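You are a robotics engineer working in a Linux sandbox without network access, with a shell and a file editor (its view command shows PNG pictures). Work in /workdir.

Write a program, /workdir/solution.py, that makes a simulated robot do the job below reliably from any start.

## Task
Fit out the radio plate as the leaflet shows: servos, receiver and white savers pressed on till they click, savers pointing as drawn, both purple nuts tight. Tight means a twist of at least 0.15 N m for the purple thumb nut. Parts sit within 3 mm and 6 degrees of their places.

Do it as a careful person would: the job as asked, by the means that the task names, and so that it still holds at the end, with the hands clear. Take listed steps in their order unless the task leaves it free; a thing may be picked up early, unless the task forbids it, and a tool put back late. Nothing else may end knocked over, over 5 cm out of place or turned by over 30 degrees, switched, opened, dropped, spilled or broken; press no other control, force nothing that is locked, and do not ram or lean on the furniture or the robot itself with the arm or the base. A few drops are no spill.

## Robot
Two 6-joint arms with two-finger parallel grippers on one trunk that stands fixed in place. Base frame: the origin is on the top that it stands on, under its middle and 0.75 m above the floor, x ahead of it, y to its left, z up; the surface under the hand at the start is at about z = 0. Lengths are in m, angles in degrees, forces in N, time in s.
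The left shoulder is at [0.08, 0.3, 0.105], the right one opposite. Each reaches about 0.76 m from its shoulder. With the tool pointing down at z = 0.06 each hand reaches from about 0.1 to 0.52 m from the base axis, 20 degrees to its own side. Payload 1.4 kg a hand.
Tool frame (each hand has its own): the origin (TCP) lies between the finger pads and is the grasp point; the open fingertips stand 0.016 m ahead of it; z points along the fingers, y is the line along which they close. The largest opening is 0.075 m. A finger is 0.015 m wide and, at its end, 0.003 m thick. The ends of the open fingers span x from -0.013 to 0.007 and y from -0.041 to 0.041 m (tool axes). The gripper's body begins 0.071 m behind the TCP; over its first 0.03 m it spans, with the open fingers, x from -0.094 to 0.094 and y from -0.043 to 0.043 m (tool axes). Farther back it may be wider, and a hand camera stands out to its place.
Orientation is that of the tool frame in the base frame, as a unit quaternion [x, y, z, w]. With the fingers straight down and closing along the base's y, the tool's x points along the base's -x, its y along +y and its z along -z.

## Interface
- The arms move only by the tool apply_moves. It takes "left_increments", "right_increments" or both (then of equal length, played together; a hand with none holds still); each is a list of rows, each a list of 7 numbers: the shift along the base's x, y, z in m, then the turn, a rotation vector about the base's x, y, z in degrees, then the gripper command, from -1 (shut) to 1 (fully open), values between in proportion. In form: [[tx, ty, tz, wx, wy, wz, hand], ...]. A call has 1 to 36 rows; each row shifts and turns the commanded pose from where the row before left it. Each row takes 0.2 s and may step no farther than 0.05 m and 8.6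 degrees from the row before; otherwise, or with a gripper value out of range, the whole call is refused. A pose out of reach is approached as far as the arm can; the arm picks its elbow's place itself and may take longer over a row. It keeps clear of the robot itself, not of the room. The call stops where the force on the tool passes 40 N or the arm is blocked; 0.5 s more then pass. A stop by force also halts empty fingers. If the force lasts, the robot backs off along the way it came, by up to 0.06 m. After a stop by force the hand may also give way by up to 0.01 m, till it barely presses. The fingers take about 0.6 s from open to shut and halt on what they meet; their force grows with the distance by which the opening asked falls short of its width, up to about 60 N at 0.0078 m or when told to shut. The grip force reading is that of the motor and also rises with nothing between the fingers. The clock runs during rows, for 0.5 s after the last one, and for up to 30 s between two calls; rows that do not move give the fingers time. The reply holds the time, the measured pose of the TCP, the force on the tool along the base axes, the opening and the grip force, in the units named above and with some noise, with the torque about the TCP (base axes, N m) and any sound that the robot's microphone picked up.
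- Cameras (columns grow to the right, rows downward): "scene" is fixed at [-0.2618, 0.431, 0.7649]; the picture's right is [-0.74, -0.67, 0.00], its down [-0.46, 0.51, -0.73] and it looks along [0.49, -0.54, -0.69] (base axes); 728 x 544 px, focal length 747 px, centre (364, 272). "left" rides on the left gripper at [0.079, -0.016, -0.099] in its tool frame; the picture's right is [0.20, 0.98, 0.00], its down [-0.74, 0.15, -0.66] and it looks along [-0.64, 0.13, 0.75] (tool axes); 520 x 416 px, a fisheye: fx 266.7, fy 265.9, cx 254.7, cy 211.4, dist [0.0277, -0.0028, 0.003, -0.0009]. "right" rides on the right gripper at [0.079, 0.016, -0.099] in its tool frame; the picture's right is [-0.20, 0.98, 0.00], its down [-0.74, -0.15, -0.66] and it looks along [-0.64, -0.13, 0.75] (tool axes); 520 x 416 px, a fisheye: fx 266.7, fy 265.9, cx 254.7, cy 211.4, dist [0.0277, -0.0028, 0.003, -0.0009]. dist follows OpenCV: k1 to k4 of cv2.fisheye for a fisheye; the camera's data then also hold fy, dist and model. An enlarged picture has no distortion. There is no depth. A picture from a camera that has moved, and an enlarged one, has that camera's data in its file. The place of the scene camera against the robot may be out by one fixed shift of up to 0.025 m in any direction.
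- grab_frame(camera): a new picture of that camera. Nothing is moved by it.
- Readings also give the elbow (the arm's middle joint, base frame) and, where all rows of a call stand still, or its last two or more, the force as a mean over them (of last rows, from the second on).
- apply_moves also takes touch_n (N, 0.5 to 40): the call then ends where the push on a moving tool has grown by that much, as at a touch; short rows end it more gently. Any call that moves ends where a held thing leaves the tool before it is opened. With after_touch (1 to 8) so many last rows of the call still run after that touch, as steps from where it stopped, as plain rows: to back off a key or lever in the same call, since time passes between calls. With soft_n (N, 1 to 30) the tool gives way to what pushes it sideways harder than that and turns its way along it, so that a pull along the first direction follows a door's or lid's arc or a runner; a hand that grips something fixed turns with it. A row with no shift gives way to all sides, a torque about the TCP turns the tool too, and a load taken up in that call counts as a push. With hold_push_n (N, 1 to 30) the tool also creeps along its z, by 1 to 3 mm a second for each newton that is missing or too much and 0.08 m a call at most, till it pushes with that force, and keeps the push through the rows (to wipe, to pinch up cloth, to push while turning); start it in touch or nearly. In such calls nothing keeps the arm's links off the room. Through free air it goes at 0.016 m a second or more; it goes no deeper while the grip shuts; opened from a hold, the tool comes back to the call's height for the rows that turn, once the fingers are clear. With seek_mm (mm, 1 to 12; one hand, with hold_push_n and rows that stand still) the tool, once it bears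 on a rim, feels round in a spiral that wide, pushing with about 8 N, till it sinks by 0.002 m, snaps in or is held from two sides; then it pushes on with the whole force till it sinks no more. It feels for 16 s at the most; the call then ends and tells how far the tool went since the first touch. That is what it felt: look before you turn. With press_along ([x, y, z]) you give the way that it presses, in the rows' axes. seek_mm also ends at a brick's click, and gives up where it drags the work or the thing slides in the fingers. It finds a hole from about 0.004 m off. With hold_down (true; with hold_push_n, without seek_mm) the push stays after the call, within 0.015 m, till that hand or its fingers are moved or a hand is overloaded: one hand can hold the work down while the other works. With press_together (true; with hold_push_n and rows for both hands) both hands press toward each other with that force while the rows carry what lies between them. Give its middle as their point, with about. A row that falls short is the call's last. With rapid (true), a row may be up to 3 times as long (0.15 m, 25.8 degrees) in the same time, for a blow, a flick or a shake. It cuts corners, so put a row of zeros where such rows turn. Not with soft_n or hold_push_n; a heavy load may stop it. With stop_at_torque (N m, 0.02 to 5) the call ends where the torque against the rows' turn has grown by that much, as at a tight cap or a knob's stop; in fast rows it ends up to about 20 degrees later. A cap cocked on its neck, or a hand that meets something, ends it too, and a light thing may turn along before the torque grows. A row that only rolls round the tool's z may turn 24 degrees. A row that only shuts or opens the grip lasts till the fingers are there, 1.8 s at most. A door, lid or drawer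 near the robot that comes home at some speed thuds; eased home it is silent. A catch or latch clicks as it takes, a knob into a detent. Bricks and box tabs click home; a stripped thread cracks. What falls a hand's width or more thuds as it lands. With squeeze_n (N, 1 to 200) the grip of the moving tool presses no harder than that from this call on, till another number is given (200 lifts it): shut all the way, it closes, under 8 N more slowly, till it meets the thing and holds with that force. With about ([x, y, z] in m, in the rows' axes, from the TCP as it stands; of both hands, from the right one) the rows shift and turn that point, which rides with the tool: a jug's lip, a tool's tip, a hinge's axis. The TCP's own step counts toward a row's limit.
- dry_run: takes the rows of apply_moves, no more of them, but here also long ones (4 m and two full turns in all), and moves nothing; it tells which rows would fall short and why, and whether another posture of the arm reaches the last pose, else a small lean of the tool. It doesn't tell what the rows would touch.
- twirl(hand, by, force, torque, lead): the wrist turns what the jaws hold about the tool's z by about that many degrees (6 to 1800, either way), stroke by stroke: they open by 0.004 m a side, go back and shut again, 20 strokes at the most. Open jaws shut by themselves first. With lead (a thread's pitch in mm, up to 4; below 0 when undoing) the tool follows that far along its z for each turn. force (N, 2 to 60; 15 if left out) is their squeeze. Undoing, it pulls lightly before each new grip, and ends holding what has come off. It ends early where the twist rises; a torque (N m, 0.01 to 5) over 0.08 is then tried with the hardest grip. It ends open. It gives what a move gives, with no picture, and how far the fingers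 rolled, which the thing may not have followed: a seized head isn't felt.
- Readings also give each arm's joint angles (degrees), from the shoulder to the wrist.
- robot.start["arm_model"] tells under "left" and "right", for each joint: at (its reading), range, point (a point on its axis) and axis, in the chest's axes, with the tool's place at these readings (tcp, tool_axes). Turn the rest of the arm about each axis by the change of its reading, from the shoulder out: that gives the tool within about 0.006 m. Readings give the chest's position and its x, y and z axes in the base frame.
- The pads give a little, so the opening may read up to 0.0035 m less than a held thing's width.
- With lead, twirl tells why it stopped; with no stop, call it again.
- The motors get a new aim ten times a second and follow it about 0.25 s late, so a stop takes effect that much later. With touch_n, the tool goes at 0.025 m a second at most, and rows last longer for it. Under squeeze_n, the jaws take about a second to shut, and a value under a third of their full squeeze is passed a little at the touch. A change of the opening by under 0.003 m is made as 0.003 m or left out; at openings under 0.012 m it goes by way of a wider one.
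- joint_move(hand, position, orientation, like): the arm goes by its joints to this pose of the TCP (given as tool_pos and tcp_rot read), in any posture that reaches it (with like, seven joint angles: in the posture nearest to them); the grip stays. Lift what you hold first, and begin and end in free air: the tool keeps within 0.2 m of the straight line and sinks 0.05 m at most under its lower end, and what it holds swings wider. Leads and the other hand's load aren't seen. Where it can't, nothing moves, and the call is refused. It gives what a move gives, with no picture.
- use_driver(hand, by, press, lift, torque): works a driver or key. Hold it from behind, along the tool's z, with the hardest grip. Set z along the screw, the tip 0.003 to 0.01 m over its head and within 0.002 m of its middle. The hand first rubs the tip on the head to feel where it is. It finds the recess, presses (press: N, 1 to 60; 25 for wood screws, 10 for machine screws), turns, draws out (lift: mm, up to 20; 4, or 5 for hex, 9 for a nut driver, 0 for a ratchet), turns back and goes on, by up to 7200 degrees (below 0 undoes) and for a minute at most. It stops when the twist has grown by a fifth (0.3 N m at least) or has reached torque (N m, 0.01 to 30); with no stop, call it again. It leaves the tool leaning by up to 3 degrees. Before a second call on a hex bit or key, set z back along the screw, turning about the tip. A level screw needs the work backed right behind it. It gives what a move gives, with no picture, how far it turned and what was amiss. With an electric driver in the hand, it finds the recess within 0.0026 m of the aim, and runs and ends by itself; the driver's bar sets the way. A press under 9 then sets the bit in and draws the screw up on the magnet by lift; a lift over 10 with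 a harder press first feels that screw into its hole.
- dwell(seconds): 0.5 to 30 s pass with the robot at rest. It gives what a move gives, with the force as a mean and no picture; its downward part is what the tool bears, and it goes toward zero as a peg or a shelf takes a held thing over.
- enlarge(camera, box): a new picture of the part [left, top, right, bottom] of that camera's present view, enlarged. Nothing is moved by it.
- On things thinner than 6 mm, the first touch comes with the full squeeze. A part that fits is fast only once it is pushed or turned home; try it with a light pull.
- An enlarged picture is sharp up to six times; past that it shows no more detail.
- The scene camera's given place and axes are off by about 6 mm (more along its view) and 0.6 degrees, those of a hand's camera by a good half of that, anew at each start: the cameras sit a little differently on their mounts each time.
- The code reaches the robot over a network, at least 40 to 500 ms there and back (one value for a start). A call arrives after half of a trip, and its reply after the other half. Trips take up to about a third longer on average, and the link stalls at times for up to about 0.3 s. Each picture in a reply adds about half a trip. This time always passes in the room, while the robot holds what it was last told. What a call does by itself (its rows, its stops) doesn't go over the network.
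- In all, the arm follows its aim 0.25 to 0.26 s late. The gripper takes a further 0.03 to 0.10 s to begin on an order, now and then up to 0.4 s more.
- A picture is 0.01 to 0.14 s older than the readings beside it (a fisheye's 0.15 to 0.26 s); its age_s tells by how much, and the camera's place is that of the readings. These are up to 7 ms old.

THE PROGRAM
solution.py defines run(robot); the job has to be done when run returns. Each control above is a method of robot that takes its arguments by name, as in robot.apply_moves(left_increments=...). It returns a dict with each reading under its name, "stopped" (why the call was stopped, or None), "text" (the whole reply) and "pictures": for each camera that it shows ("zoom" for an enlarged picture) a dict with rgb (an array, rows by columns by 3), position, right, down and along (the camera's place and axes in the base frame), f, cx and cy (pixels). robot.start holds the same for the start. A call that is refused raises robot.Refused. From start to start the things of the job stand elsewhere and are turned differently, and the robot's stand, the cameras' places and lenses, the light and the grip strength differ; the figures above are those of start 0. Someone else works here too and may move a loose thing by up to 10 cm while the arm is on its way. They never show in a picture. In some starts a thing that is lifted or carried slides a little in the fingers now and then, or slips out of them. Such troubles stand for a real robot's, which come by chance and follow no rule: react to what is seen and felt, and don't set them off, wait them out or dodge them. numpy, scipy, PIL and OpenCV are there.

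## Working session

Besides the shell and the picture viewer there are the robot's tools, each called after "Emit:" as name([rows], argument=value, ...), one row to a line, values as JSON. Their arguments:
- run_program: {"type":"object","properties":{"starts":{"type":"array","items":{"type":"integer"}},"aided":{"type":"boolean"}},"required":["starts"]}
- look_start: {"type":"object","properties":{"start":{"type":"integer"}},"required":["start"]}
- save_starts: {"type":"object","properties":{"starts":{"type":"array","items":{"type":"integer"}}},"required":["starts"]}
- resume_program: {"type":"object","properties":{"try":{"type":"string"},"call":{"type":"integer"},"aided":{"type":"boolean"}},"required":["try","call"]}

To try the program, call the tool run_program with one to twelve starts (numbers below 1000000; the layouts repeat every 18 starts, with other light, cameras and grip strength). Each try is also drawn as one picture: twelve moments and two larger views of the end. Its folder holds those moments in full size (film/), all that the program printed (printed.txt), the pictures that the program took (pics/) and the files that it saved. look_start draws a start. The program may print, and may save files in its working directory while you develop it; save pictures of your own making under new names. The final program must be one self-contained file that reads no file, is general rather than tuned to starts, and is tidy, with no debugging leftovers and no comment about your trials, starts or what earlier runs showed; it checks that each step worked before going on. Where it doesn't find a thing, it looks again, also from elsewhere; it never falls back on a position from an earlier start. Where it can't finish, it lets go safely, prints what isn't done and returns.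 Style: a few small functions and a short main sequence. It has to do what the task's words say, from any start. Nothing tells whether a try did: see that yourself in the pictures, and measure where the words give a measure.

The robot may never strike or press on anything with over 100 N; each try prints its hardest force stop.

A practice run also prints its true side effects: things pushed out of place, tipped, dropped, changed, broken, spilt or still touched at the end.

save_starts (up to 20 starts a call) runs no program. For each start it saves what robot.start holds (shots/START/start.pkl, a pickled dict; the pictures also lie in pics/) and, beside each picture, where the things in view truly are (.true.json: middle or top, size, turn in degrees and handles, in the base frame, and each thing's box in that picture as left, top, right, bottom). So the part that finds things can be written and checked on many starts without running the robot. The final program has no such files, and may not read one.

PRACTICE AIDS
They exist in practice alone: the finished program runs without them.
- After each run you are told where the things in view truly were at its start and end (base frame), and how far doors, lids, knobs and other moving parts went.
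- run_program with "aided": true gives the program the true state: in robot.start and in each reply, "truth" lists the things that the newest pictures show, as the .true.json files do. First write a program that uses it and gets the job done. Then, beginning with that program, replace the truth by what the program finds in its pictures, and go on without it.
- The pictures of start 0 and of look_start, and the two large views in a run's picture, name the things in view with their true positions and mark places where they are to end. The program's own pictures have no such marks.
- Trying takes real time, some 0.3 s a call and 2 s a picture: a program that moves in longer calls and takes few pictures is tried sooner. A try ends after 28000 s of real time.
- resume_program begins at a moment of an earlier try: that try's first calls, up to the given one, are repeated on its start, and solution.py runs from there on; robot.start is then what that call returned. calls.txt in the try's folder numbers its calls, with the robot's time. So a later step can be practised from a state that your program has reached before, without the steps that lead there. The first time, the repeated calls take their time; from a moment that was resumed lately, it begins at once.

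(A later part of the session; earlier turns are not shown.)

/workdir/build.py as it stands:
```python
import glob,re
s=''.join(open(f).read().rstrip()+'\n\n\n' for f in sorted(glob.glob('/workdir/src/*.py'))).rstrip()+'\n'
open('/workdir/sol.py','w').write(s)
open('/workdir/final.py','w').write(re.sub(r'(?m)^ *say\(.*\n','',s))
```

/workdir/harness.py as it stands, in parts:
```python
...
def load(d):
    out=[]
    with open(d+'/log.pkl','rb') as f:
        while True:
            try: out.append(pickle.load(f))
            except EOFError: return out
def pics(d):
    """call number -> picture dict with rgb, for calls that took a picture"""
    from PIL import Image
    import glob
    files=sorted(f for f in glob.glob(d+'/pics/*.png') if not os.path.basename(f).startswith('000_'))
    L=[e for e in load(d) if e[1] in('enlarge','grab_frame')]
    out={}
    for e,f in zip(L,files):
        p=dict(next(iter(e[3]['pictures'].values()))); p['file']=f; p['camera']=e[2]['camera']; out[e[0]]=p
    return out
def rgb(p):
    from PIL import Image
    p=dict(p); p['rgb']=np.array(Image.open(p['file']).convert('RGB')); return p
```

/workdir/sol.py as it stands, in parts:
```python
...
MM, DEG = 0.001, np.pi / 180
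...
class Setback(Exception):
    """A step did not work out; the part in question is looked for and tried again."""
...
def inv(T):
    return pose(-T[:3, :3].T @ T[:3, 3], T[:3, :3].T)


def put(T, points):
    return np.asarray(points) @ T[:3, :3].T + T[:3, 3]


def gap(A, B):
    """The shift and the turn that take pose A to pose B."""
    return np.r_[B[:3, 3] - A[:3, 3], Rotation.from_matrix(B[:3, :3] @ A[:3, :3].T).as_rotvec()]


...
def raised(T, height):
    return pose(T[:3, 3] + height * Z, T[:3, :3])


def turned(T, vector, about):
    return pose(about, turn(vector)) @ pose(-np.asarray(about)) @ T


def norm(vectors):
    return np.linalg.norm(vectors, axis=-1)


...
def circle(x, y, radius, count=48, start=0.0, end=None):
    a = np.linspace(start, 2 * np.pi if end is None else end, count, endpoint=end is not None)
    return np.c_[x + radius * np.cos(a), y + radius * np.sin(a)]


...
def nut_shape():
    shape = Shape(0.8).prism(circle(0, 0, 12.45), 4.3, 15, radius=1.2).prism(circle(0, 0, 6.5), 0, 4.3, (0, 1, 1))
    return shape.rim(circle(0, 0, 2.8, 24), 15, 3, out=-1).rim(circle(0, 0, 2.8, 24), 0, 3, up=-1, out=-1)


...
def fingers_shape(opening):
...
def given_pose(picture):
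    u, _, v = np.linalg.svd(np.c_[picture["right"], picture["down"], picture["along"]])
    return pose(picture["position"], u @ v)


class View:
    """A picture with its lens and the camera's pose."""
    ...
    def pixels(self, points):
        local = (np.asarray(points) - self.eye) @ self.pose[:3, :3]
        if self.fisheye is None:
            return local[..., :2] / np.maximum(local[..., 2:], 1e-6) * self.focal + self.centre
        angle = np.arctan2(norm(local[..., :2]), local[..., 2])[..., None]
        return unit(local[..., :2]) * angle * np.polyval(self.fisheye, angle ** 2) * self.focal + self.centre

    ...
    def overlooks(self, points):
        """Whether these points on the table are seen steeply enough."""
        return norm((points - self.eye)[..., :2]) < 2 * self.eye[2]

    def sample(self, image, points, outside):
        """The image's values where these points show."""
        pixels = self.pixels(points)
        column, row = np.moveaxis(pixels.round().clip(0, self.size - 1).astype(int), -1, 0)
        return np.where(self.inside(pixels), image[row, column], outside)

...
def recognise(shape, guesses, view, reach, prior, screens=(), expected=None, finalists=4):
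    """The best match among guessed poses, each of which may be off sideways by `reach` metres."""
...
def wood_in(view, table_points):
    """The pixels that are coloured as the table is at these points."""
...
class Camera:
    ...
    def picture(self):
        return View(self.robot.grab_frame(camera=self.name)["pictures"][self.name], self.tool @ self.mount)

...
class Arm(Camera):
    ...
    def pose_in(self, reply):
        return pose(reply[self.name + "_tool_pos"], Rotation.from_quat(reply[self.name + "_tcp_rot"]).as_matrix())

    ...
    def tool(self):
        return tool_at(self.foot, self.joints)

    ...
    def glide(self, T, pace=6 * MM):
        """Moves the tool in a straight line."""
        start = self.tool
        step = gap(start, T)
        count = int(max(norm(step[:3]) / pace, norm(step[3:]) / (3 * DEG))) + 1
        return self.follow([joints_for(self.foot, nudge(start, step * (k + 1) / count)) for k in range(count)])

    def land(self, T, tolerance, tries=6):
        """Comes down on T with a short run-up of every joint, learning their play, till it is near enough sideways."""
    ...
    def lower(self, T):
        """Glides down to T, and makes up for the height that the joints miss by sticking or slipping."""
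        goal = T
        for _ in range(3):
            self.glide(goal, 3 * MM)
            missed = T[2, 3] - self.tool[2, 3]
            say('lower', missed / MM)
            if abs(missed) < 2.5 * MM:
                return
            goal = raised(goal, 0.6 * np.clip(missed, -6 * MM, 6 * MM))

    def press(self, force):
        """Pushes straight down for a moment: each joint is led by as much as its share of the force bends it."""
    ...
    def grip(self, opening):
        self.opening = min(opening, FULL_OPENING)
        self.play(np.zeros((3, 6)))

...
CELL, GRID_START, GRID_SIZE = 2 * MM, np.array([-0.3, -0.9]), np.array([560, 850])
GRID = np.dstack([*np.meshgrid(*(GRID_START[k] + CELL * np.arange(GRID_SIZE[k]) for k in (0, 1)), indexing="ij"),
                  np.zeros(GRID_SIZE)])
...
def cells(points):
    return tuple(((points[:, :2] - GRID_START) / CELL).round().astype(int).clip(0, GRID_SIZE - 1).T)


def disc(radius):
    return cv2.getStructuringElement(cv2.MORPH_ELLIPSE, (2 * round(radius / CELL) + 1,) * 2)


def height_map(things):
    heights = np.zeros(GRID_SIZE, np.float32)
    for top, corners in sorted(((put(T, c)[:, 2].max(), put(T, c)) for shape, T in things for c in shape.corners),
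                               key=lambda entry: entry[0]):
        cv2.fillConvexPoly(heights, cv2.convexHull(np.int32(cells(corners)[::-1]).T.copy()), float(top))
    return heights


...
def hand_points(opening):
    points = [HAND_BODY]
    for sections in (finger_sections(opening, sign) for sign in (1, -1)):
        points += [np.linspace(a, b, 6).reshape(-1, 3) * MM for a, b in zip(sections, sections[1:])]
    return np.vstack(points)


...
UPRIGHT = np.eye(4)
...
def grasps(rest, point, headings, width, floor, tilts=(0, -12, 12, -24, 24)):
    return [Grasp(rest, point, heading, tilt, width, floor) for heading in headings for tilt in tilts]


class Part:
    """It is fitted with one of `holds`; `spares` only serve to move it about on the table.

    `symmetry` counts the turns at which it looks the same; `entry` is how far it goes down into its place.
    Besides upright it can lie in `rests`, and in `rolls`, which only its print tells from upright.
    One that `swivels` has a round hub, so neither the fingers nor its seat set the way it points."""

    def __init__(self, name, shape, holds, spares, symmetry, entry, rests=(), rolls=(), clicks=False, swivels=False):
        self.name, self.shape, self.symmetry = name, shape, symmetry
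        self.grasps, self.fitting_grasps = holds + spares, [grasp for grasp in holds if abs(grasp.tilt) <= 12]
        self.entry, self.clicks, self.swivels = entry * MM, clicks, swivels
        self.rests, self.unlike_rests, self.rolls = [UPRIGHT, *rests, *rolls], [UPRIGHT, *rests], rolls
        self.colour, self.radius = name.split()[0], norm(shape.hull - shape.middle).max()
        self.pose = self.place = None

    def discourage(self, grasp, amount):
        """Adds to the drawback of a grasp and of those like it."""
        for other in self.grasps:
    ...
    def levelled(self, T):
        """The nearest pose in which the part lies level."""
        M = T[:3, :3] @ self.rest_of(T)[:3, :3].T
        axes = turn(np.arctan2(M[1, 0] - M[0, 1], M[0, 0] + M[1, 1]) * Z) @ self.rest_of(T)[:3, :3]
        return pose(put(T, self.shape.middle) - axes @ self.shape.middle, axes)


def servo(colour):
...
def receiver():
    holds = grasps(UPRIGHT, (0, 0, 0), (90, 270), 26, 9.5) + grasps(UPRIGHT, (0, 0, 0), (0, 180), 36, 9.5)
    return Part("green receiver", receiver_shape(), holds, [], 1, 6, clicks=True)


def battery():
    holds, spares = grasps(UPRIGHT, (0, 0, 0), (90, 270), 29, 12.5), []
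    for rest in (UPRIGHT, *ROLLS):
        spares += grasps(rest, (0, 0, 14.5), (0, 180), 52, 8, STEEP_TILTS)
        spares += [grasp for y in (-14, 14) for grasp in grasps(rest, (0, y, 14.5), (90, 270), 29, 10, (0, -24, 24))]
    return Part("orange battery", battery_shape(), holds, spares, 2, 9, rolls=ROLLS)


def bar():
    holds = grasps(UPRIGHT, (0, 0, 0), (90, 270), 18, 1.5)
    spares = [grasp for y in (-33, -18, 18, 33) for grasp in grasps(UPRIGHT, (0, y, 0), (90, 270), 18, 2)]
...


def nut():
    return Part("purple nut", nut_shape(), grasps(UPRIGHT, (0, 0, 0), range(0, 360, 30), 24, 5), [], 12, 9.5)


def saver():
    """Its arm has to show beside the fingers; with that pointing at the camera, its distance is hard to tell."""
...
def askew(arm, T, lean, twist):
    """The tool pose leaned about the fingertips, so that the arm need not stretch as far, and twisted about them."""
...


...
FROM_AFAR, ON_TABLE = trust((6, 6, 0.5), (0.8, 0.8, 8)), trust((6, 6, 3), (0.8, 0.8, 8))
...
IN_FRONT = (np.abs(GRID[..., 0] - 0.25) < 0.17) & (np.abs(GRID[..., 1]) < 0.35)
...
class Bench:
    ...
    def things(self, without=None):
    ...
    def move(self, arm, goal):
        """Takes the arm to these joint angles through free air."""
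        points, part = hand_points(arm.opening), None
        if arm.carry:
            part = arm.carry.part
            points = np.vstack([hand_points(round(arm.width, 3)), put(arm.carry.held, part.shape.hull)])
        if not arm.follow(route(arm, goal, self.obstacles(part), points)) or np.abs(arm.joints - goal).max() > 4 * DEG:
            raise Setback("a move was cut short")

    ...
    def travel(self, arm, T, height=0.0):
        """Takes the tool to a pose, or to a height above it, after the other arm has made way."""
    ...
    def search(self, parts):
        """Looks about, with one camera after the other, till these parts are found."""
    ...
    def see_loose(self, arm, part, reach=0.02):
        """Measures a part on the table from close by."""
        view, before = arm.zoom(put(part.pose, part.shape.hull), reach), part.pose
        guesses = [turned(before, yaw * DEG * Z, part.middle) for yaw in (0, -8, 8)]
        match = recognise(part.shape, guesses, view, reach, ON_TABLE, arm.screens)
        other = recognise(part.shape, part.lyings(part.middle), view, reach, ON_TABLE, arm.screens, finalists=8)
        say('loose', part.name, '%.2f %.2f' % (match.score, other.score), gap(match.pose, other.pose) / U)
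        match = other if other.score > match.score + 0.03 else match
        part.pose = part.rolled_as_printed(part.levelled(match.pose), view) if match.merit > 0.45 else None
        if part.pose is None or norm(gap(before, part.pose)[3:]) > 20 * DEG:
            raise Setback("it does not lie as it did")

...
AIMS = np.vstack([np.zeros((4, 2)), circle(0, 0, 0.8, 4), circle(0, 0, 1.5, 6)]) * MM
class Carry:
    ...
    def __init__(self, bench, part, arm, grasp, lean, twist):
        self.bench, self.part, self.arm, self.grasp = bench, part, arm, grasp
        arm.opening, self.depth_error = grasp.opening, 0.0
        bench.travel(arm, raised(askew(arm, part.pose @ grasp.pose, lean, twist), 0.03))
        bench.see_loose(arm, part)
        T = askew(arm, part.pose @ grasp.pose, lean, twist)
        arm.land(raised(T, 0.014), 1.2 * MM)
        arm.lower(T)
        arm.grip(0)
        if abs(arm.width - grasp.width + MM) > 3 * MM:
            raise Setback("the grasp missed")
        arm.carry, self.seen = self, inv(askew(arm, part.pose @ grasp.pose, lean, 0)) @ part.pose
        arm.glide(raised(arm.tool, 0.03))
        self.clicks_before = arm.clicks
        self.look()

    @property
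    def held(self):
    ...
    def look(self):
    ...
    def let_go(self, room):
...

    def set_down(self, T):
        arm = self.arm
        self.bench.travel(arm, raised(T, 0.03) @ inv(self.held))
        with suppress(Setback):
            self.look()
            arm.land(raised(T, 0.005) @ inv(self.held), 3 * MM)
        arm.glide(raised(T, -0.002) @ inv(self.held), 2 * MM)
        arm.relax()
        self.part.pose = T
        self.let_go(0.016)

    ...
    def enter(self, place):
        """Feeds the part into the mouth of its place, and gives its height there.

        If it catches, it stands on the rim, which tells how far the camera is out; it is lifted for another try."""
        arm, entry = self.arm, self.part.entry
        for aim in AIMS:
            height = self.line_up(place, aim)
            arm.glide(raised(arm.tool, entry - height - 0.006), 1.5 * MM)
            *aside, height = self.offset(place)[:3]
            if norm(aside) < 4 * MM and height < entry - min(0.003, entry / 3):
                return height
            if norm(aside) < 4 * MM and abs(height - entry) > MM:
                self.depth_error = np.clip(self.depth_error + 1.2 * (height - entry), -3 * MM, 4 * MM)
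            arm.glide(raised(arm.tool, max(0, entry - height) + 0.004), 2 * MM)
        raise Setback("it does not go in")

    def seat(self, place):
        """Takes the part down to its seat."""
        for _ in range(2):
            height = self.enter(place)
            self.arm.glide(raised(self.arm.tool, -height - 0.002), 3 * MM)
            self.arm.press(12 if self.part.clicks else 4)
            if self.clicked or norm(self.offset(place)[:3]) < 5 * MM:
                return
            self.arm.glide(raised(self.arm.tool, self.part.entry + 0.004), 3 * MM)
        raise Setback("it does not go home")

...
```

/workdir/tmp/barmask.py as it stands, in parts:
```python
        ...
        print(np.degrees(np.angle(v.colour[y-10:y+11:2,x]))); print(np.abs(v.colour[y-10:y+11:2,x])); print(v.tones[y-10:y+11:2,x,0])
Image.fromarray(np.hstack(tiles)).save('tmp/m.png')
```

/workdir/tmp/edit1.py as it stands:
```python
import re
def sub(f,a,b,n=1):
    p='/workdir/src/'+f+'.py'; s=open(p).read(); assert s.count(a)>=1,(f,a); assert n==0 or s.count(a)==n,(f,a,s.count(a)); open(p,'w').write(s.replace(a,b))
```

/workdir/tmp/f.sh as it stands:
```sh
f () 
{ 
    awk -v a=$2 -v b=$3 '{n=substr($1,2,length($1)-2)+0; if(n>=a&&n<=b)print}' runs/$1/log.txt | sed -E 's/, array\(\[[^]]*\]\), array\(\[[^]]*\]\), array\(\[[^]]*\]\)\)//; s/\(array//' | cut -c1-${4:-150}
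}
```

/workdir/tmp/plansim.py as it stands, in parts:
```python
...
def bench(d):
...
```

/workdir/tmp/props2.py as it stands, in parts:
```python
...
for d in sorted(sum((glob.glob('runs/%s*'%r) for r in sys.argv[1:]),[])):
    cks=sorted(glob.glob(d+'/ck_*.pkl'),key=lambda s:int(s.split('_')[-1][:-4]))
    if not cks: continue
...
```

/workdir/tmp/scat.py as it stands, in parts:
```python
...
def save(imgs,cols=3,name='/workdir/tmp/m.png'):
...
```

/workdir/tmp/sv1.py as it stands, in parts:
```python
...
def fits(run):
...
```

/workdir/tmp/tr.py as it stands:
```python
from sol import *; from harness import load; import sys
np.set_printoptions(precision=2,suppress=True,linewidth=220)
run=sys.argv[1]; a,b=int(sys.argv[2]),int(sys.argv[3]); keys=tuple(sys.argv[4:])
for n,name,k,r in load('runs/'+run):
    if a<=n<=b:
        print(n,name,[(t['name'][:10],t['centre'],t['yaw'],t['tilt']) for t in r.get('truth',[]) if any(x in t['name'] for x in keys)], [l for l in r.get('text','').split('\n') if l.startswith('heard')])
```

```bash
cd /workdir && grep -h "\] lower" runs/044*/log.txt | awk '{printf "%d\n", ($3>0?$3+0.5:$3-0.5)}' | sort -n | uniq -c | tr '\n' ';'; cp -r src tmp/src_v8; cat > tmp/e50.py <<'E'
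from edit1 import sub
sub('f_parts','''    One that `swivels` has a round hub, so neither the fingers nor its seat set the way it points."""

    def __init__(self, name, shape, holds, spares, symmetry, entry, rests=(), rolls=(), clicks=False, swivels=False):
''','''    One that `swivels` has a round hub, so neither the fingers nor its seat set the way it points."""

    def __init__(self, name, shape, holds, spares, symmetry, entry, rests=(), rolls=(), clicks=False, swivels=False,
                 threaded=False):
''')
sub('f_parts','''        self.entry, self.clicks, self.swivels = entry * MM, clicks, swivels
''','''        self.entry, self.clicks, self.swivels, self.threaded = entry * MM, clicks, swivels, threaded
''')
sub('f_parts','''    return Part("purple nut", nut_shape(), grasps(UPRIGHT, (0, 0, 0), range(0, 360, 30), 24, 5), [], 12, 9.5)
''','''    holds = grasps(UPRIGHT, (0, 0, 0), range(0, 360, 30), 24, 5)
    return Part("purple nut", nut_shape(), holds, [], 12, 9.5, threaded=True)
''')
sub('i_carry','''        arm.opening, self.depth_error = grasp.opening, 0.0
        bench.travel(arm, raised(askew(arm, part.pose @ grasp.pose, lean, twist), 0.03))
        bench.see_loose(arm, part)
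        T = askew(arm, part.pose @ grasp.pose, lean, twist)
        arm.land(raised(T, 0.014), 1.2 * MM)
        arm.lower(T)
        arm.grip(0)
        if abs(arm.width - grasp.width + MM) > 3 * MM:
            raise Setback("the grasp missed")
        arm.carry, self.seen = self, inv(askew(arm, part.pose @ grasp.pose, lean, 0)) @ part.pose
        arm.glide(raised(arm.tool, 0.03))
        self.clicks_before = arm.clicks
        self.look()

''','''        arm.opening, self.depth_error, self.clicks_before = grasp.opening, 0.0, arm.clicks
        bench.travel(arm, raised(askew(arm, part.pose @ grasp.pose, lean, twist), 0.03))
        bench.see_loose(arm, part)
        taken_at, too_deep = self.take(lean, twist)
        say('too deep %.1f' % (too_deep / MM))
        if grasp in part.fitting_grasps and abs(too_deep) > 4.5 * MM:
            arm.glide(taken_at, 3 * MM)
            self.let_go(0.016)
            part.pose = raised(part.pose, too_deep)
            self.take(lean, twist)

    def take(self, lean, twist):
        """Grips and lifts the part; gives where the tool took it, and how much too deep it is in the fingers."""
        arm, part, grasp = self.arm, self.part, self.grasp
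        T = askew(arm, part.pose @ grasp.pose, lean, twist)
        arm.land(raised(T, 0.014), 1.2 * MM)
        arm.lower(T)
        arm.grip(0)
        if abs(arm.width - grasp.width + MM) > 3 * MM:
            raise Setback("the grasp missed")
        meant = inv(askew(arm, part.pose @ grasp.pose, lean, 0)) @ part.pose
        arm.carry, self.seen, taken_at = self, meant, arm.tool
        arm.glide(raised(taken_at, 0.03))
        self.look()
        return taken_at, (taken_at @ (self.seen - meant))[2, 3]

''')
sub('i_carry','''    def set_down(self, T):
''','''    def draw_out(self, height):
        """Lifts the part; a nut is first turned back, in case its thread has caught."""
        arm = self.arm
        if self.part.threaded:
            arm.glide(turned(arm.tool, 12 * DEG * Z, (arm.tool @ self.held)[:3, 3]))
        arm.glide(raised(arm.tool, height), 3 * MM)

    def set_down(self, T):
''')
sub('i_carry','''        arm, entry = self.arm, self.part.entry
        for aim in AIMS:''','''        arm, entry = self.arm, self.part.entry
        inside = entry - (MM if self.part.threaded else min(3 * MM, entry / 3))
        for aim in AIMS:''')
sub('i_carry','''height < entry - min(0.003, entry / 3):''','''height < inside:''')
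sub('i_carry','''            arm.glide(raised(arm.tool, max(0, entry - height) + 0.004), 2 * MM)
''','''            self.draw_out(max(0, entry - height) + 0.004)
''')
sub('i_carry','''            self.arm.glide(raised(self.arm.tool, self.part.entry + 0.004), 3 * MM)
''','''            self.draw_out(self.part.entry + 0.004)
''')
sub('k_main','''            arm.glide(raised(arm.tool, 0.03))
''','''            if arm.carry:
                arm.carry.draw_out(0.03)
            else:
                arm.glide(raised(arm.tool, 0.03))
''')
sub('d_arm','''            if abs(missed) < 2.5 * MM:
                return
''','''            if abs(missed) < 2.5 * MM:
                return
            if missed < -9 * MM:
                raise Setback("something is in the way")
''')
sub('g_bench','''        guesses = [turned(before, yaw * DEG * Z, part.middle) for yaw in (0, -8, 8)]
        match = recognise(part.shape, guesses, view, reach, ON_TABLE, arm.screens)
''','''        guesses = [raised(turned(before, yaw * DEG * Z, part.middle), z * MM) for yaw in (0, -8, 8) for z in (0, -5, 5)]
        match = recognise(part.shape, guesses, view, reach, ON_TABLE, arm.screens, finalists=6)
''')
E
cd tmp && python3 e50.py && cd .. && python3 build.py && cat > tmp/loose.py <<'E'
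"""Re-fits saved see_loose pictures with and without guesses at other heights."""
from sol import *; import sol,pickle,glob,sys,re
from harness import *
np.set_printoptions(precision=1,suppress=True,linewidth=220)
P={'servo':servo('blue'),'receiver':receiver(),'battery':battery(),'bar':bar(),'nut':nut(),'saver':saver()}
for d in sorted(sum((glob.glob('runs/%s*'%r) for r in sys.argv[1:]),[])):
    F=[]
    with open(d+'/fits.pkl','rb') as f:
        while True:
            try: F.append(pickle.load(f))
            except EOFError: break
    pp=pics(d)
    for i,e in enumerate(F):
        if e['what']!='see_loose': continue
        part=P[e['shape']]; view=View(rgb(pp[e['n']]),e['cam']); scr=[(fingers_shape(e['width']),e['tool'])]
        nxt=F[i+1] if i+1<len(F) and F[i+1]['what']=='see_held' else None
        T=part.levelled(e['pose']); part.pose=T
        gs=[raised(turned(T,y*DEG*Z,part.middle),z*MM) for y in (0,-8,8) for z in (0,-5,5)]
        m=recognise(part.shape,gs,view,.02,ON_TABLE,scr,finalists=6)
        g=gap(e['pose'],m.pose)/sol.np.r_[[MM]*3,[DEG]*3]
        if abs(m.score-e['score'])>.03 or norm(g[:3])>1.5: print(d[5:],e['n'],e['shape'],'%.2f -> %.2f'%(e['score'],m.score),g,flush=True)
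E
./py tmp/loose.py 044
```

```text
      1 -21;      1 -19;      1 -14;      1 -13;      1 -9;      1 -5;      7 -4;     10 -3;     12 -2;     36 -1;     54 0;     38 1;     15 2;      1 3;      1 4;044_start219 63 servo 0.15 -> 0.25 [-11.1  -3.1   0.5   0.1   0.   -0.2]
044_start221 759 saver 0.17 -> 0.00 [23.9 -2.9  5.   0.1 -0.1 -8. ]
044_start224 67 servo 0.46 -> 0.57 [-14.   -0.4   3.6   0.    1.1   2.3]
044_start224 114 servo 0.66 -> 0.32 [-7.9 10.3 -0.4  0.2  2.1  4.4]
044_start224 133 servo 0.66 -> 0.17 [-22.   -4.9  -0.8  -0.1   0.   -2.6]
044_start224 185 servo 0.85 -> 0.11 [18.6 31.3 -0.2 -0.2  0.   8.7]
044_start224 193 servo 0.82 -> 0.27 [-14.7  10.    5.3  -0.3   0.2  -0.8]
044_start224 210 servo 0.24 -> 0.13 [-19.9 -35.3  -0.8  -0.2  -0.5   4.4]
044_start224 222 servo 0.27 -> 0.28 [  9.9 111.3   4.7   0.   -0.4   3.3]
044_start224 234 servo 0.82 -> 0.23 [ 3.2 -6.4  5.   0.   0.7  0.7]
044_start224 255 servo 0.75 -> 0.26 [-5.7  3.1  4.7  0.4 -1.  -8.6]
044_start224 279 servo 0.63 -> 0.24 [19.9 10.1 -6.1  0.1  1.1 11.9]
044_start224 317 receiver 0.80 -> 0.24 [14.  10.6  5.2  0.2 -0.  12.6]
044_start224 350 battery 0.80 -> 0.41 [-0.2 -7.3  0.1  0.7 -0.8  0.6]
044_start224 366 battery 0.52 -> 0.34 [ 0.9 -8.   3.3 -0.2 -0.  -1.2]
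044_start224 511 battery 0.65 -> 0.23 [10.  18.7 -0.8  0.   0.1  0.8]
044_start224 545 bar 0.70 -> 0.28 [-15.5 -14.3   1.    0.3   0.4   1.6]
044_start224 576 nut 0.68 -> 0.26 [16.1 15.   4.9  0.5 -0.3 -0. ]
044_start224 658 nut 0.19 -> 0.29 [-15.2 -10.2   0.5  -0.1  -0.   -7.8]
044_start224 697 nut 0.06 -> 0.22 [ 1.3 -0.6 -0.  -0.2 -0.   0.5]
044_start234 201 battery 0.07 -> 0.07 [-0.6  2.1 -4.9 -0.   0.   0.9]
044_start235 262 bar 0.50 -> 0.71 [ 5.5  0.2 -0.3 -0.1 -0.2  0. ]
044_start237 142 servo 0.60 -> 0.70 [-0.8  0.7  1.5  0.3 -0.3 -0.7]
044_start239 272 battery 0.62 -> 0.67 [-0.2 -0.4  0.1 -0.4  0.1  0.6]
044_start245 264 bar 0.68 -> 0.71 [-0.  -0.3 -0.1  0.1 -0.1  0.6]
```

```bash
cd /workdir && sed -i "s/    files=sorted(f for f in glob.glob(d+'\/pics\/\*.png') if not os.path.basename(f).startswith('000_'))/    files=sorted((f for f in glob.glob(d+'\/pics\/*.png') if not os.path.basename(f).startswith('000_')),key=lambda f:int(os.path.basename(f).split('_')[0]))/" harness.py && ./py tmp/loose.py 044_start224 041; grep -B3 -A3 -E "lower -(9|8\.[5-9]|14|13)" runs/044*/log.txt | cut -c1-150 | grep -v 221
```

```text
041_start208 61 servo 0.69 -> 0.65 [ 0.1  0.1 -0.3  0.3 -0.1  0.1]
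041_start214 183 battery 0.78 -> 0.82 [-0.2 -0.6 -0.7 -0.8  0.8  0.1]
041_start220 72 servo 0.69 -> 0.74 [-0.3 -0.5  1.5  0.6 -0.4 -0.3]
041_start221 45 servo 0.04 -> 0.05 [-13.5   8.3  -0.3   0.   -0.1  -7.7]
041_start221 165 servo 0.59 -> 0.76 [ 1.1 -0.8  2.   0.5 -0.1 -0.1]
041_start221 292 bar 0.69 -> 0.70 [ 2.6  0.2 -2.5  0.3  0.7  0.1]
041_start224 194 battery 0.12 -> 0.17 [  9.8 -12.9   5.    0.   -0.    0. ]
041_start225 150 servo 0.63 -> 0.66 [-1.8  1.1  1.9  0.9  1.   0.3]
041_start225 227 receiver 0.03 -> 0.08 [-1.8  4.2  5.2  0.   0.   1.2]
041_start229 166 receiver 0.68 -> 0.71 [-0.1 -0.5 -0.7 -0.4  0.3 -0.1]
041_start229 199 battery 0.74 -> 0.86 [ 0.3 -0.1 -0.4 -0.1 -0.1 -0. ]
041_start231 241 bar 0.27 -> 0.34 [13.7 -3.5 -1.2  0.1 -0.1  0.1]
044_start224 67 servo 0.46 -> 0.57 [-14.   -0.4   3.6   0.    1.1   2.3]
044_start224 210 servo 0.24 -> 0.31 [ 8.5  0.1 -5.2 -0.1 -0.2 11. ]
044_start224 222 servo 0.27 -> 0.31 [ 8.9 -1.3 -1.4  0.1 -0.  -8.8]
044_start224 366 battery 0.52 -> 0.68 [-2.1  1.1  7.2  0.3 -0.2 -0. ]
044_start224 697 nut 0.06 -> 0.11 [-7.5 -9.3  5.3  0.2 -0.  -7.3]
--
--
runs/044_start224/log.txt-[252] PLAN red servo left 40 [0. 0.] [180. -40.   0.]
runs/044_start224/log.txt-[255] loose red servo 0.75 0.67 [  0.   -0.1  -0.  154.5  91.8  -4.8]
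runs/044_start224/log.txt-[255] see_loose score 0.75/389 [180.3 -48.8   8.5] 2.2s
runs/044_start224/log.txt:[260] lower -13.921947795993837
runs/044_start224/log.txt-[261] lower -4.330978640037182
runs/044_start224/log.txt-[262] lower -3.331307929025133
runs/044_start224/log.txt-[265] see_held score 0.78/358 [-6.   0.1  0.4 -0.5 -0.6 -0.7] 1.1s
```

```bash
cd /workdir && cat > tmp/trump.py <<'E'
from sol import *; import sol,pickle,glob,sys,re
from harness import *
from PIL import Image
rows=[]
for run in sys.argv[1:]:
    d='runs/'+run; pp=pics(d); b=pickle.load(open(sorted(glob.glob(d+'/ck_*.pkl'))[0],'rb')); tiles=[]
    L=load(d); tr=[t for e in L[:40] for t in e[3].get('truth',[]) if t['name'].startswith('intake')]
    c=np.array(min(tr,key=lambda t:t['centre'][1])['centre'])
    for n,name,k,r in L:
        if name=='grab_frame' and n<140:
            p=rgb(pp[n]); v=View(p,given_pose(p)); u=v.pixels(c)
            if not v.inside(u) or not v.overlooks(c): continue
            w=wood_in(v,GRID[b.bare]); img=v.rgb.copy(); m=img.copy(); m[w]=(0,255,0)
            x,y=u.astype(int); t=np.vstack([cv2.resize(cv2.getRectSubPix(a,(100,100),(int(x),int(y))),(150,150)) for a in (img,m)])
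            cv2.putText(t,'%d %s'%(n,k['camera']),(2,12),0,.4,(255,0,255),1); tiles.append(t)
    tiles=(tiles+[np.zeros((300,150,3),np.uint8)]*10)[:10]; rows.append(np.hstack(tiles))
Image.fromarray(np.vstack(rows)).save('tmp/m.png')
E
./py tmp/trump.py 044_start221 038_start96 044_start224
```

```text
(no output)
```

View /workdir/tmp/m.png

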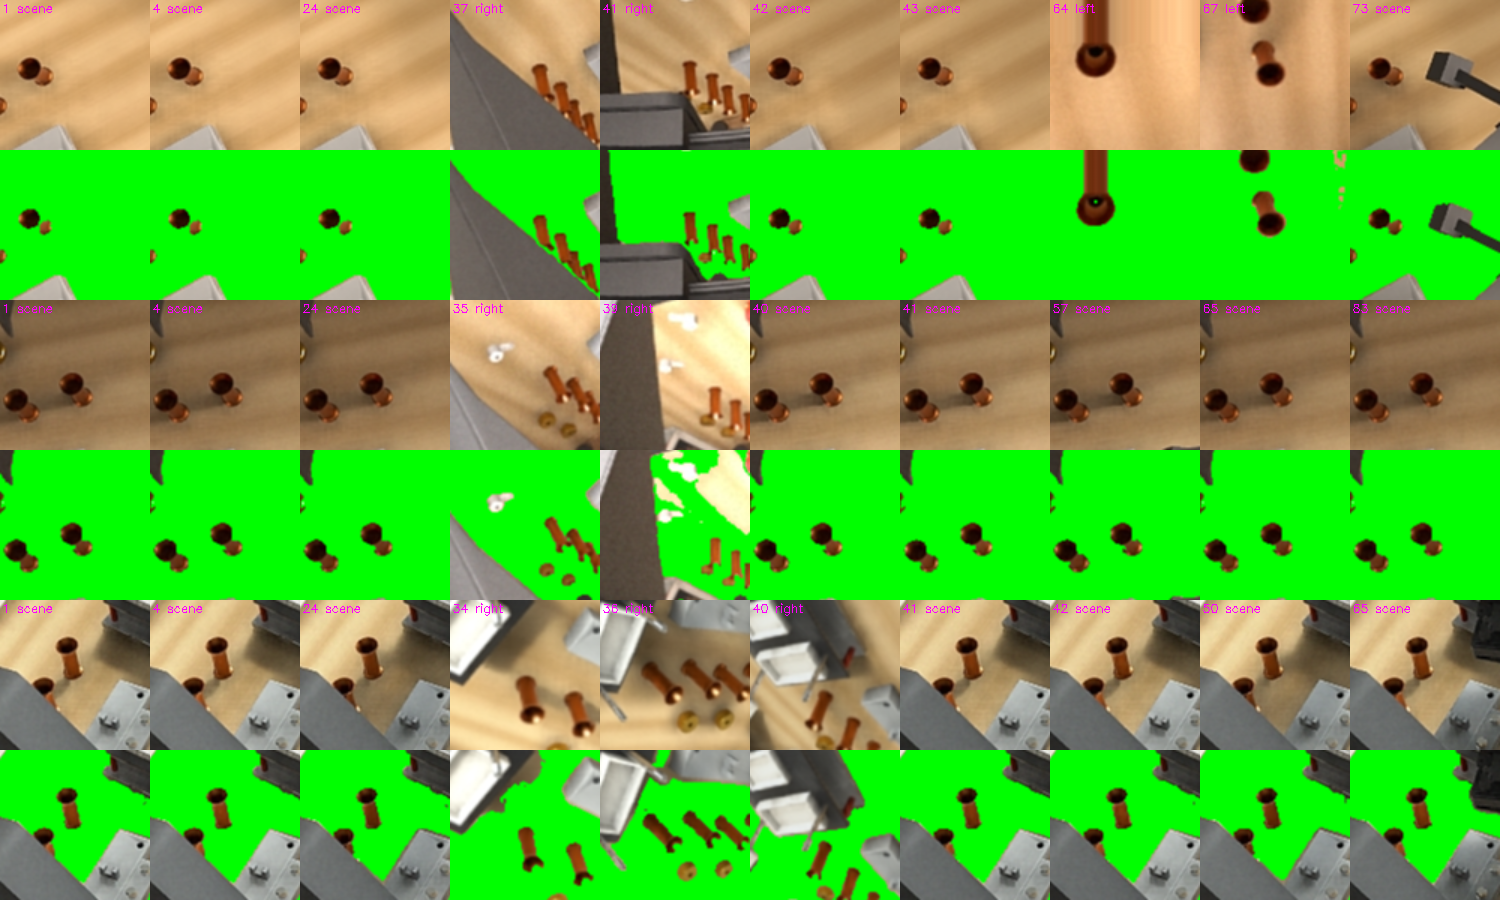

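```bash
cd /workdir && cat > tmp/remap.py <<'E'
from sol import *; import sol,pickle,glob,sys,re,os
from harness import *
from PIL import Image
def remap(run,erode,upto=None):
    d='runs/'+run; pp=pics(d); cks=sorted(glob.glob(d+'/ck_*.pkl'),key=lambda s:int(s.split('_')[-1][:-4]))
    b=pickle.load(open(cks[0],'rb')); last=pickle.load(open(cks[-1],'rb')); L=load(d)
    n1=int(re.search(r'\[(\d+)\] CHECKPOINT 1',open(d+'/log.txt').read())[1])
    bare=np.zeros(GRID_SIZE,bool); reply=L[0][3]; k=0; tr=[]
    for n,name,kw,r in L:
        if 'right_tool_pos' in r: reply=r
        if n<40 and len(r.get('truth',[]))>len(tr): tr=r['truth']
        if name!='grab_frame' or n<10: continue
        if n>n1 and kw['camera']=='scene' or n>n1 and upto is None: continue
        if upto and n>upto: break
        p=rgb(pp[n])
        if kw['camera']=='scene': cam=b.scene.mount
        else:
            a=(b if kw['camera']=='right' else last).arms[kw['camera']=='left']; a.read_pose=a.pose_in(reply); cam=a.tool@a.mount
        view=View(p,cam)
        known=bare if bare.any() else IN_FRONT
        wood=wood_in(view,GRID[known]); seen=view.sample(wood,GRID,False)&view.overlooks(GRID)
        seen=cv2.morphologyEx(seen.astype(np.uint8),cv2.MORPH_OPEN,disc(6*MM))
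        labels=cv2.connectedComponents(seen)[1]; seen=np.isin(labels,labels[known&(seen>0)]).astype(np.uint8)
        if erode: seen=erode(seen)
        bare|=seen>0
    bare|=cv2.dilate(height_map(b.things()),disc(8*MM))>0
    return b,bare,tr
def islands(seen,r=8*MM):
    n,lab,st,_=cv2.connectedComponentsWithStats(1-seen)
    return seen&(1-cv2.dilate(((st[lab,4]<2500)&(st[lab,4]>25)&(lab>0)).astype(np.uint8),disc(r)))
if __name__=='__main__':
    rows=[]
    for run in sys.argv[1:]:
        t=[]
        for er in (None,lambda s:cv2.erode(s,disc(6*MM)),islands):
            b,bare,tr=remap(run,er,200); img=np.zeros((*GRID_SIZE,3),np.uint8); img[bare]=(200,170,110); img[height_map(b.things())>0]=(0,0,255)
            for x in tr:
                if x['name'].startswith('intake'): cv2.circle(img,tuple(int(v[0]) for v in cells(np.array([x['centre']]))[::-1]),2,(255,0,0),-1)
            t.append(img[::-1,::-1][100:400,200:700])
        rows.append(np.hstack(t))
    Image.fromarray(np.vstack(rows)).save('tmp/m.png')
E
./py tmp/remap.py 044_start221 038_start96 044_start224 038_start82
```

```text
(no output)
```

View /workdir/tmp/m.png

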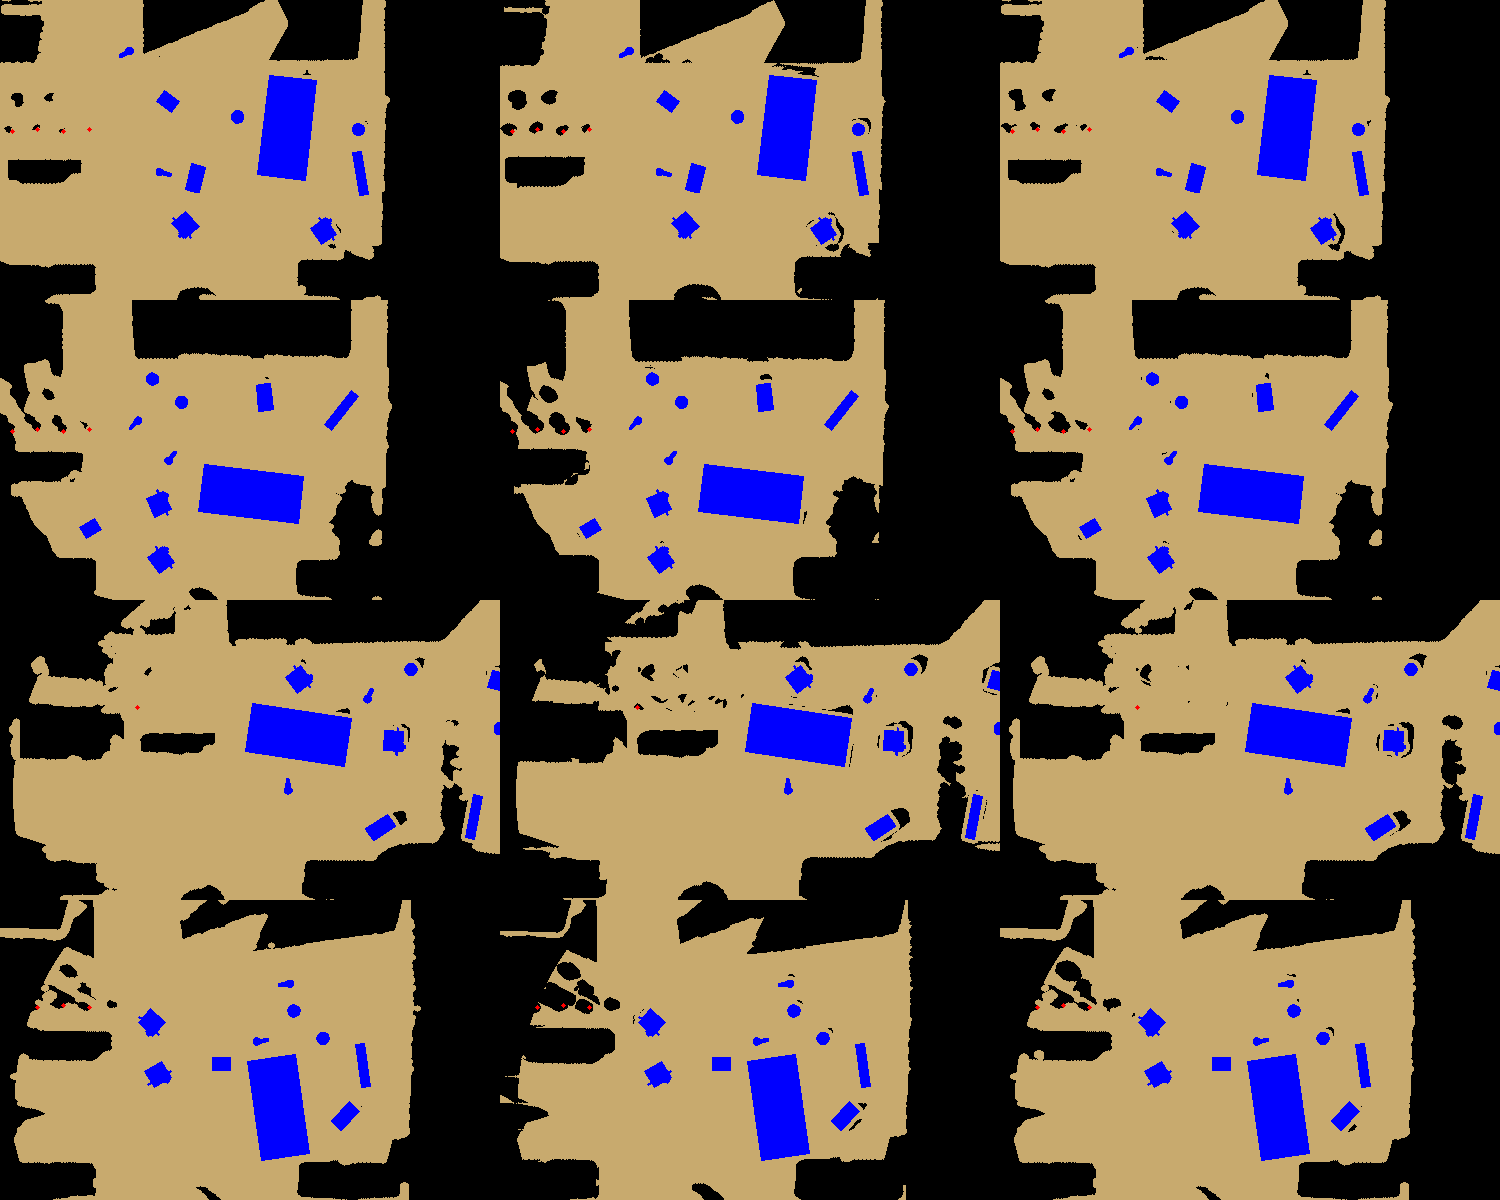

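```bash
cd /workdir && cat tmp/leaf.py; cat > tmp/leaf2.py <<'E'
from sol import *; import sol,pickle,glob,sys,re,os
from harness import *
np.set_printoptions(precision=0,suppress=True,linewidth=220)
first=True
for d in sorted(sum((glob.glob('runs/%s*'%r) for r in sys.argv[1:]),[])):
    cks=sorted(glob.glob(d+'/ck_*.pkl'),key=lambda s:int(s.split('_')[-1][:-4]))
    if not cks: continue
    b=pickle.load(open(cks[-1],'rb')); L=load(d)
    lf=[t for e in L for t in e[3].get('truth',[]) if 'leaflet' in t['name']]
    if not lf: continue
    t=lf[0]
    if first: print(t); first=False
    c=np.array(t['centre']); foot=c[0]-t['size'][1]/2 if t['size'][1]<t['size'][0] else c[0]-t['size'][0]/2; w=max(t['size'][:2])/2
    m=(np.abs(GRID[...,1]-c[1])<w-.01)&(GRID[...,0]>foot+.01)&(GRID[...,0]<foot+.05)
    best=(9,0)
    for n,name,k,r in L:
        for a in b.arms:
            if a.name+'_tool_pos' in r and a.calibrated:
                a.read_pose=a.pose_in(r); p=put(a.tool,hand_points(.05)); p=p[np.abs(p[:,1]-c[1])<w]
                if len(p): best=min(best,((foot+p[:,2]*(c[0]-foot)/c[2]-p[:,0]).min(),n))
    print(d[5:],'foot %.3f bare %.2f nearest %.0f at %d'%(foot,b.bare[m].mean(),best[0]/MM,best[1]))
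E
./py tmp/leaf2.py 044 041 038
```

```text
from PIL import Image
c={0:(268,180),1:(362,230),3:(268,150),8:(252,160),10:(280,205),13:(333,238),15:(290,235),16:(280,180),17:(332,112),6:(370,150),7:(228,212),14:(268,212)}
W=Image.new('RGB',(450*4,450*3))
for i,(k,(x,y)) in enumerate(c.items()):
    W.paste(Image.open('/workdir/shots/%d/pics/000_scene.png'%k).crop((x-45,y-45,x+45,y+45)).resize((450,450),Image.LANCZOS),(450*(i%4),450*(i//4)))
W.save('/workdir/tmp/leaf.png')
{'name': 'radio plate leaflet', 'centre': [0.585, -0.061, 0.133], 'size': [0.42, 0.193, 0.265], 'yaw': -86.0, 'tilt': 0, 'foot_top_z': [0.0, 0.265]}
038_start73 foot 0.488 bare 0.86 nearest 48 at 349
038_start80 foot 0.542 bare 0.36 nearest 197 at 0
038_start82 foot 0.521 bare 0.70 nearest 34 at 707
038_start85 foot 0.547 bare 0.00 nearest 26 at 355
038_start86 foot 0.548 bare 0.19 nearest 34 at 669
038_start87 foot 0.542 bare 0.02 nearest 25 at 821
038_start93 foot 0.536 bare 0.32 nearest 41 at 194
038_start94 foot 0.513 bare 0.31 nearest 26 at 319
038_start96 foot 0.496 bare 0.72 nearest 32 at 327
038_start97 foot 0.538 bare 0.87 nearest 48 at 82
038_start99 foot 0.545 bare 0.00 nearest 17 at 286
041_start206 foot 0.527 bare 0.45 nearest 30 at 356
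041_start208 foot 0.521 bare 0.77 nearest 34 at 670
041_start209 foot 0.497 bare 0.39 nearest 61 at 356
041_start214 foot 0.499 bare 0.17 nearest 30 at 116
041_start219 foot 0.536 bare 0.27 nearest 38 at 204
041_start220 foot 0.513 bare 0.33 nearest 27 at 367
041_start221 foot 0.492 bare 0.58 nearest -12 at 703
041_start223 foot 0.538 bare 0.62 nearest 48 at 82
041_start224 foot 0.527 bare 0.05 nearest 26 at 276
041_start225 foot 0.545 bare 0.82 nearest 19 at 357
044_start219 foot 0.536 bare 0.27 nearest 40 at 221
044_start221 foot 0.492 bare 0.57 nearest -13 at 805
044_start224 foot 0.527 bare 0.06 nearest 23 at 579
044_start235 foot 0.488 bare 0.63 nearest 54 at 293
044_start239 foot 0.492 bare 0.80 nearest -18 at 735
044_start245 foot 0.497 bare 0.03 nearest 55 at 331
```

```bash
cd /workdir && . tmp/f.sh; f 044_start239 725 745 190 | grep -v -E "see_plate" | head -30; ./py tmp/geo.py 044_start239 728 740 left | cut -c1-260; ./py tmp/tr.py 044_start239 726 740 leaflet white trump| cut -c1-330 | sed -n '1p;$p'; cat runs/044_start239/printed.txt | tail -20
```

```text
[725] placed [ 0.1  0.   1.6  0.1 -0.4 -0. ] 0.9720834238993289
[725] see_placed score 0.82/139  3.1s
[725] CHECKPOINT 10
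[725] STEP 11 t 1551.2
[726] PLAN white saver left -12 [0. 0.] [294.2 -25.8   0. ]
[729] loose white saver 0.73 0.73 [ 0.  0.  0.  0. -0.  0.]
[729] see_loose score 0.73/230 [504.  142.6   7.2] 1.1s
[733] lower -4.380266970926444
[734]   >> apply_moves the left forearm leant on something, up to 8 N
[734] lower 0.8955380042563466
[737] see_held score 0.59/191 [ 4.4  0.1 -1.2 -0.3  2.6  0.6] 1.6s
[739] see_held score 0.47/188 [-0.1 -0.   0.1  0.2  0.4 -0.3] 1.7s
[745] PLAN white saver right 0 [0. 0.] None
728 apply q [-18.7  51.3  47.1  74.4  83.4 -35.8] tcp [505.2 142.5  48.8] elbow [274.1 227.6 270.1] j4 [512.  147.1 293.5] j5 [520.8 144.2 220.1] cam [420.   95.9 133.5] low [502.2  93.  116.9] F [-4.0, 2.0, -0.5]
730 apply q [-19.   51.8  49.2  71.3  83.5 -36.4] tcp [508.6 138.   35.7] elbow [275.1 225.9 268.2] j4 [513.3 143.8 280.5] j5 [522.7 140.6 207.1] cam [422.8  91.5 119.9] low [505.2  88.8 104.1] F [-0.3, -0.8, 3.2]
731 apply q [-18.9  52.9  47.6  72.5  83.5 -36.2] tcp [508.5 138.9  34. ] elbow [278.1 225.3 264.3] j4 [516.3 143.6 278.7] j5 [524.8 140.7 205.2] cam [423.7  92.2 119.1] low [505.9  89.5 102.2] F [0.1, -1.2, 2.2]
732 apply q [-18.9  52.8  47.7  72.   83.6 -36.3] tcp [510.1 137.8  34.1] elbow [277.9 225.3 264.5] j4 [516.1 143.6 278.8] j5 [525.2 140.5 205.4] cam [424.8  91.4 118.8] low [507.1  88.7 102.5] F [-0.8, -0.3, 1.9]
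733 apply q [-18.7  52.7  50.1  68.8  83.8 -36.1] tcp [514.7 138.1  24.4] elbow [277.9 226.4 264.9] j4 [516.9 145.7 269.1] j5 [527.2 142.2 195.9] cam [428.1  92.3 108.2] low [483.  175.2  93.1] F [-0.3, 0.0, 2.6]
734 apply q [-19.   52.6  51.4  67.5  83.4 -36.1] tcp [514.1 136.7  19.1] elbow [277.3 225.2 265.3] j4 [515.8 143.1 263.9] j5 [526.1 139.5 190.7] cam [427.   90.7 102.3] low [509.6  87.7  87.5] F [-0.1, 0.6, 1.6]
735 apply q [-19.   52.7  51.4  67.5  83.4 -36.2] tcp [514.2 136.6  19. ] elbow [277.4 225.1 265.1] j4 [515.9 143.  263.8] j5 [526.2 139.5 190.6] cam [427.2  90.5 102.2] low [509.8  87.6  87.4] F [0.5, 0.7, 6.4]
736 apply q [-19.   53.2  45.6  73.5  83.4 -36.2] tcp [511.7 137.7  40.3] elbow [278.8 224.8 263.1] j4 [516.5 143.1 285.1] j5 [525.8 139.9 211.7] cam [425.8  91.2 124.4] low [508.2  88.4 108.6] F [-5.4, 2.5, -1.9]
738 apply q [-52.2  28.2  85.5  54.1  92.8   4.1] tcp [302.  -19.9  49.9] elbow [148.8 185.5 337.6] j4 [301.1 -10.8 294. ] j5 [310.6 -23.1 221.7] cam [235.6  55.2 130.9] low [329.9  23.5 116.5] F [3.7, -3.9, 0.8]
740 apply q [-52.3  29.2  90.4  48.1  92.3   4.3] tcp [302.  -18.5  22.6] elbow [151.  182.3 335.4] j4 [299.5  -9.7 266.7] j5 [309.2 -22.2 194.4] cam [235.1  56.6 103.2] low [329.5  24.7  89.6] F [-0.1, 0.6, 1.2]
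726 grab_frame [('white serv', [0.508, 0.143, 0.006], -149.0, 0), ('white serv', [0.284, -0.185, 0.062], -8.0, 0), ('intake tru', [0.355, 0.271, 0.021], -90.0, 0), ('intake tru', [0.359, 0.323, 0.021], -90.0, 0), ('intake tru', [0.355, 0.375, 0.021], -90.0, 0), ('intake tru', [0.359, 0.219, 0.021], -90.0, 0)] []
740 apply_moves [('white serv', [0.304, -0.025, 0.009], 136.0, 2), ('white serv', [0.284, -0.185, 0.062], -8.0, 0), ('intake tru', [0.359, 0.219, 0.021], -90.0, 0), ('intake tru', [0.355, 0.271, 0.021], -90.0, 0), ('radio plat', [0.571, -0.196, 0.133], -81.0, 0), ('intake tru', [0.359, 0.323, 0.021], -90.0, 0)] []
The radio plate is fitted out.
```

```bash
cd /workdir && cat > tmp/maps2.py <<'E'
from sol import *; import sol,pickle,glob,sys
from PIL import Image
t=[]
for d in sorted(sum((glob.glob('runs/%s*'%r) for r in sys.argv[1:]),[])):
    cks=sorted(glob.glob(d+'/ck_*.pkl'),key=lambda s:int(s.split('_')[-1][:-4]))
    if not cks: continue
    b=pickle.load(open(cks[-1],'rb'))
    img=np.zeros((*GRID_SIZE,3),np.uint8); img[b.bare]=(200,170,110); img[height_map(b.things())>0]=(0,0,255); img[cells(np.array([[.53,0]]))[0][0]]=(255,0,0)
    img=cv2.resize(img[::-1,::-1][40:400,200:800].copy(),None,fx=.5,fy=.5,interpolation=cv2.INTER_AREA); cv2.putText(img,d[5:],(2,170),0,.4,(255,0,255),1); t.append(img)
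t+=[t[0]*0]*(-len(t)%5)
Image.fromarray(np.vstack([np.hstack(t[i:i+5]) for i in range(0,len(t),5)])).save('tmp/m.png')
E
./py tmp/maps2.py 044 041 038_start8
```

```text
(no output)
```

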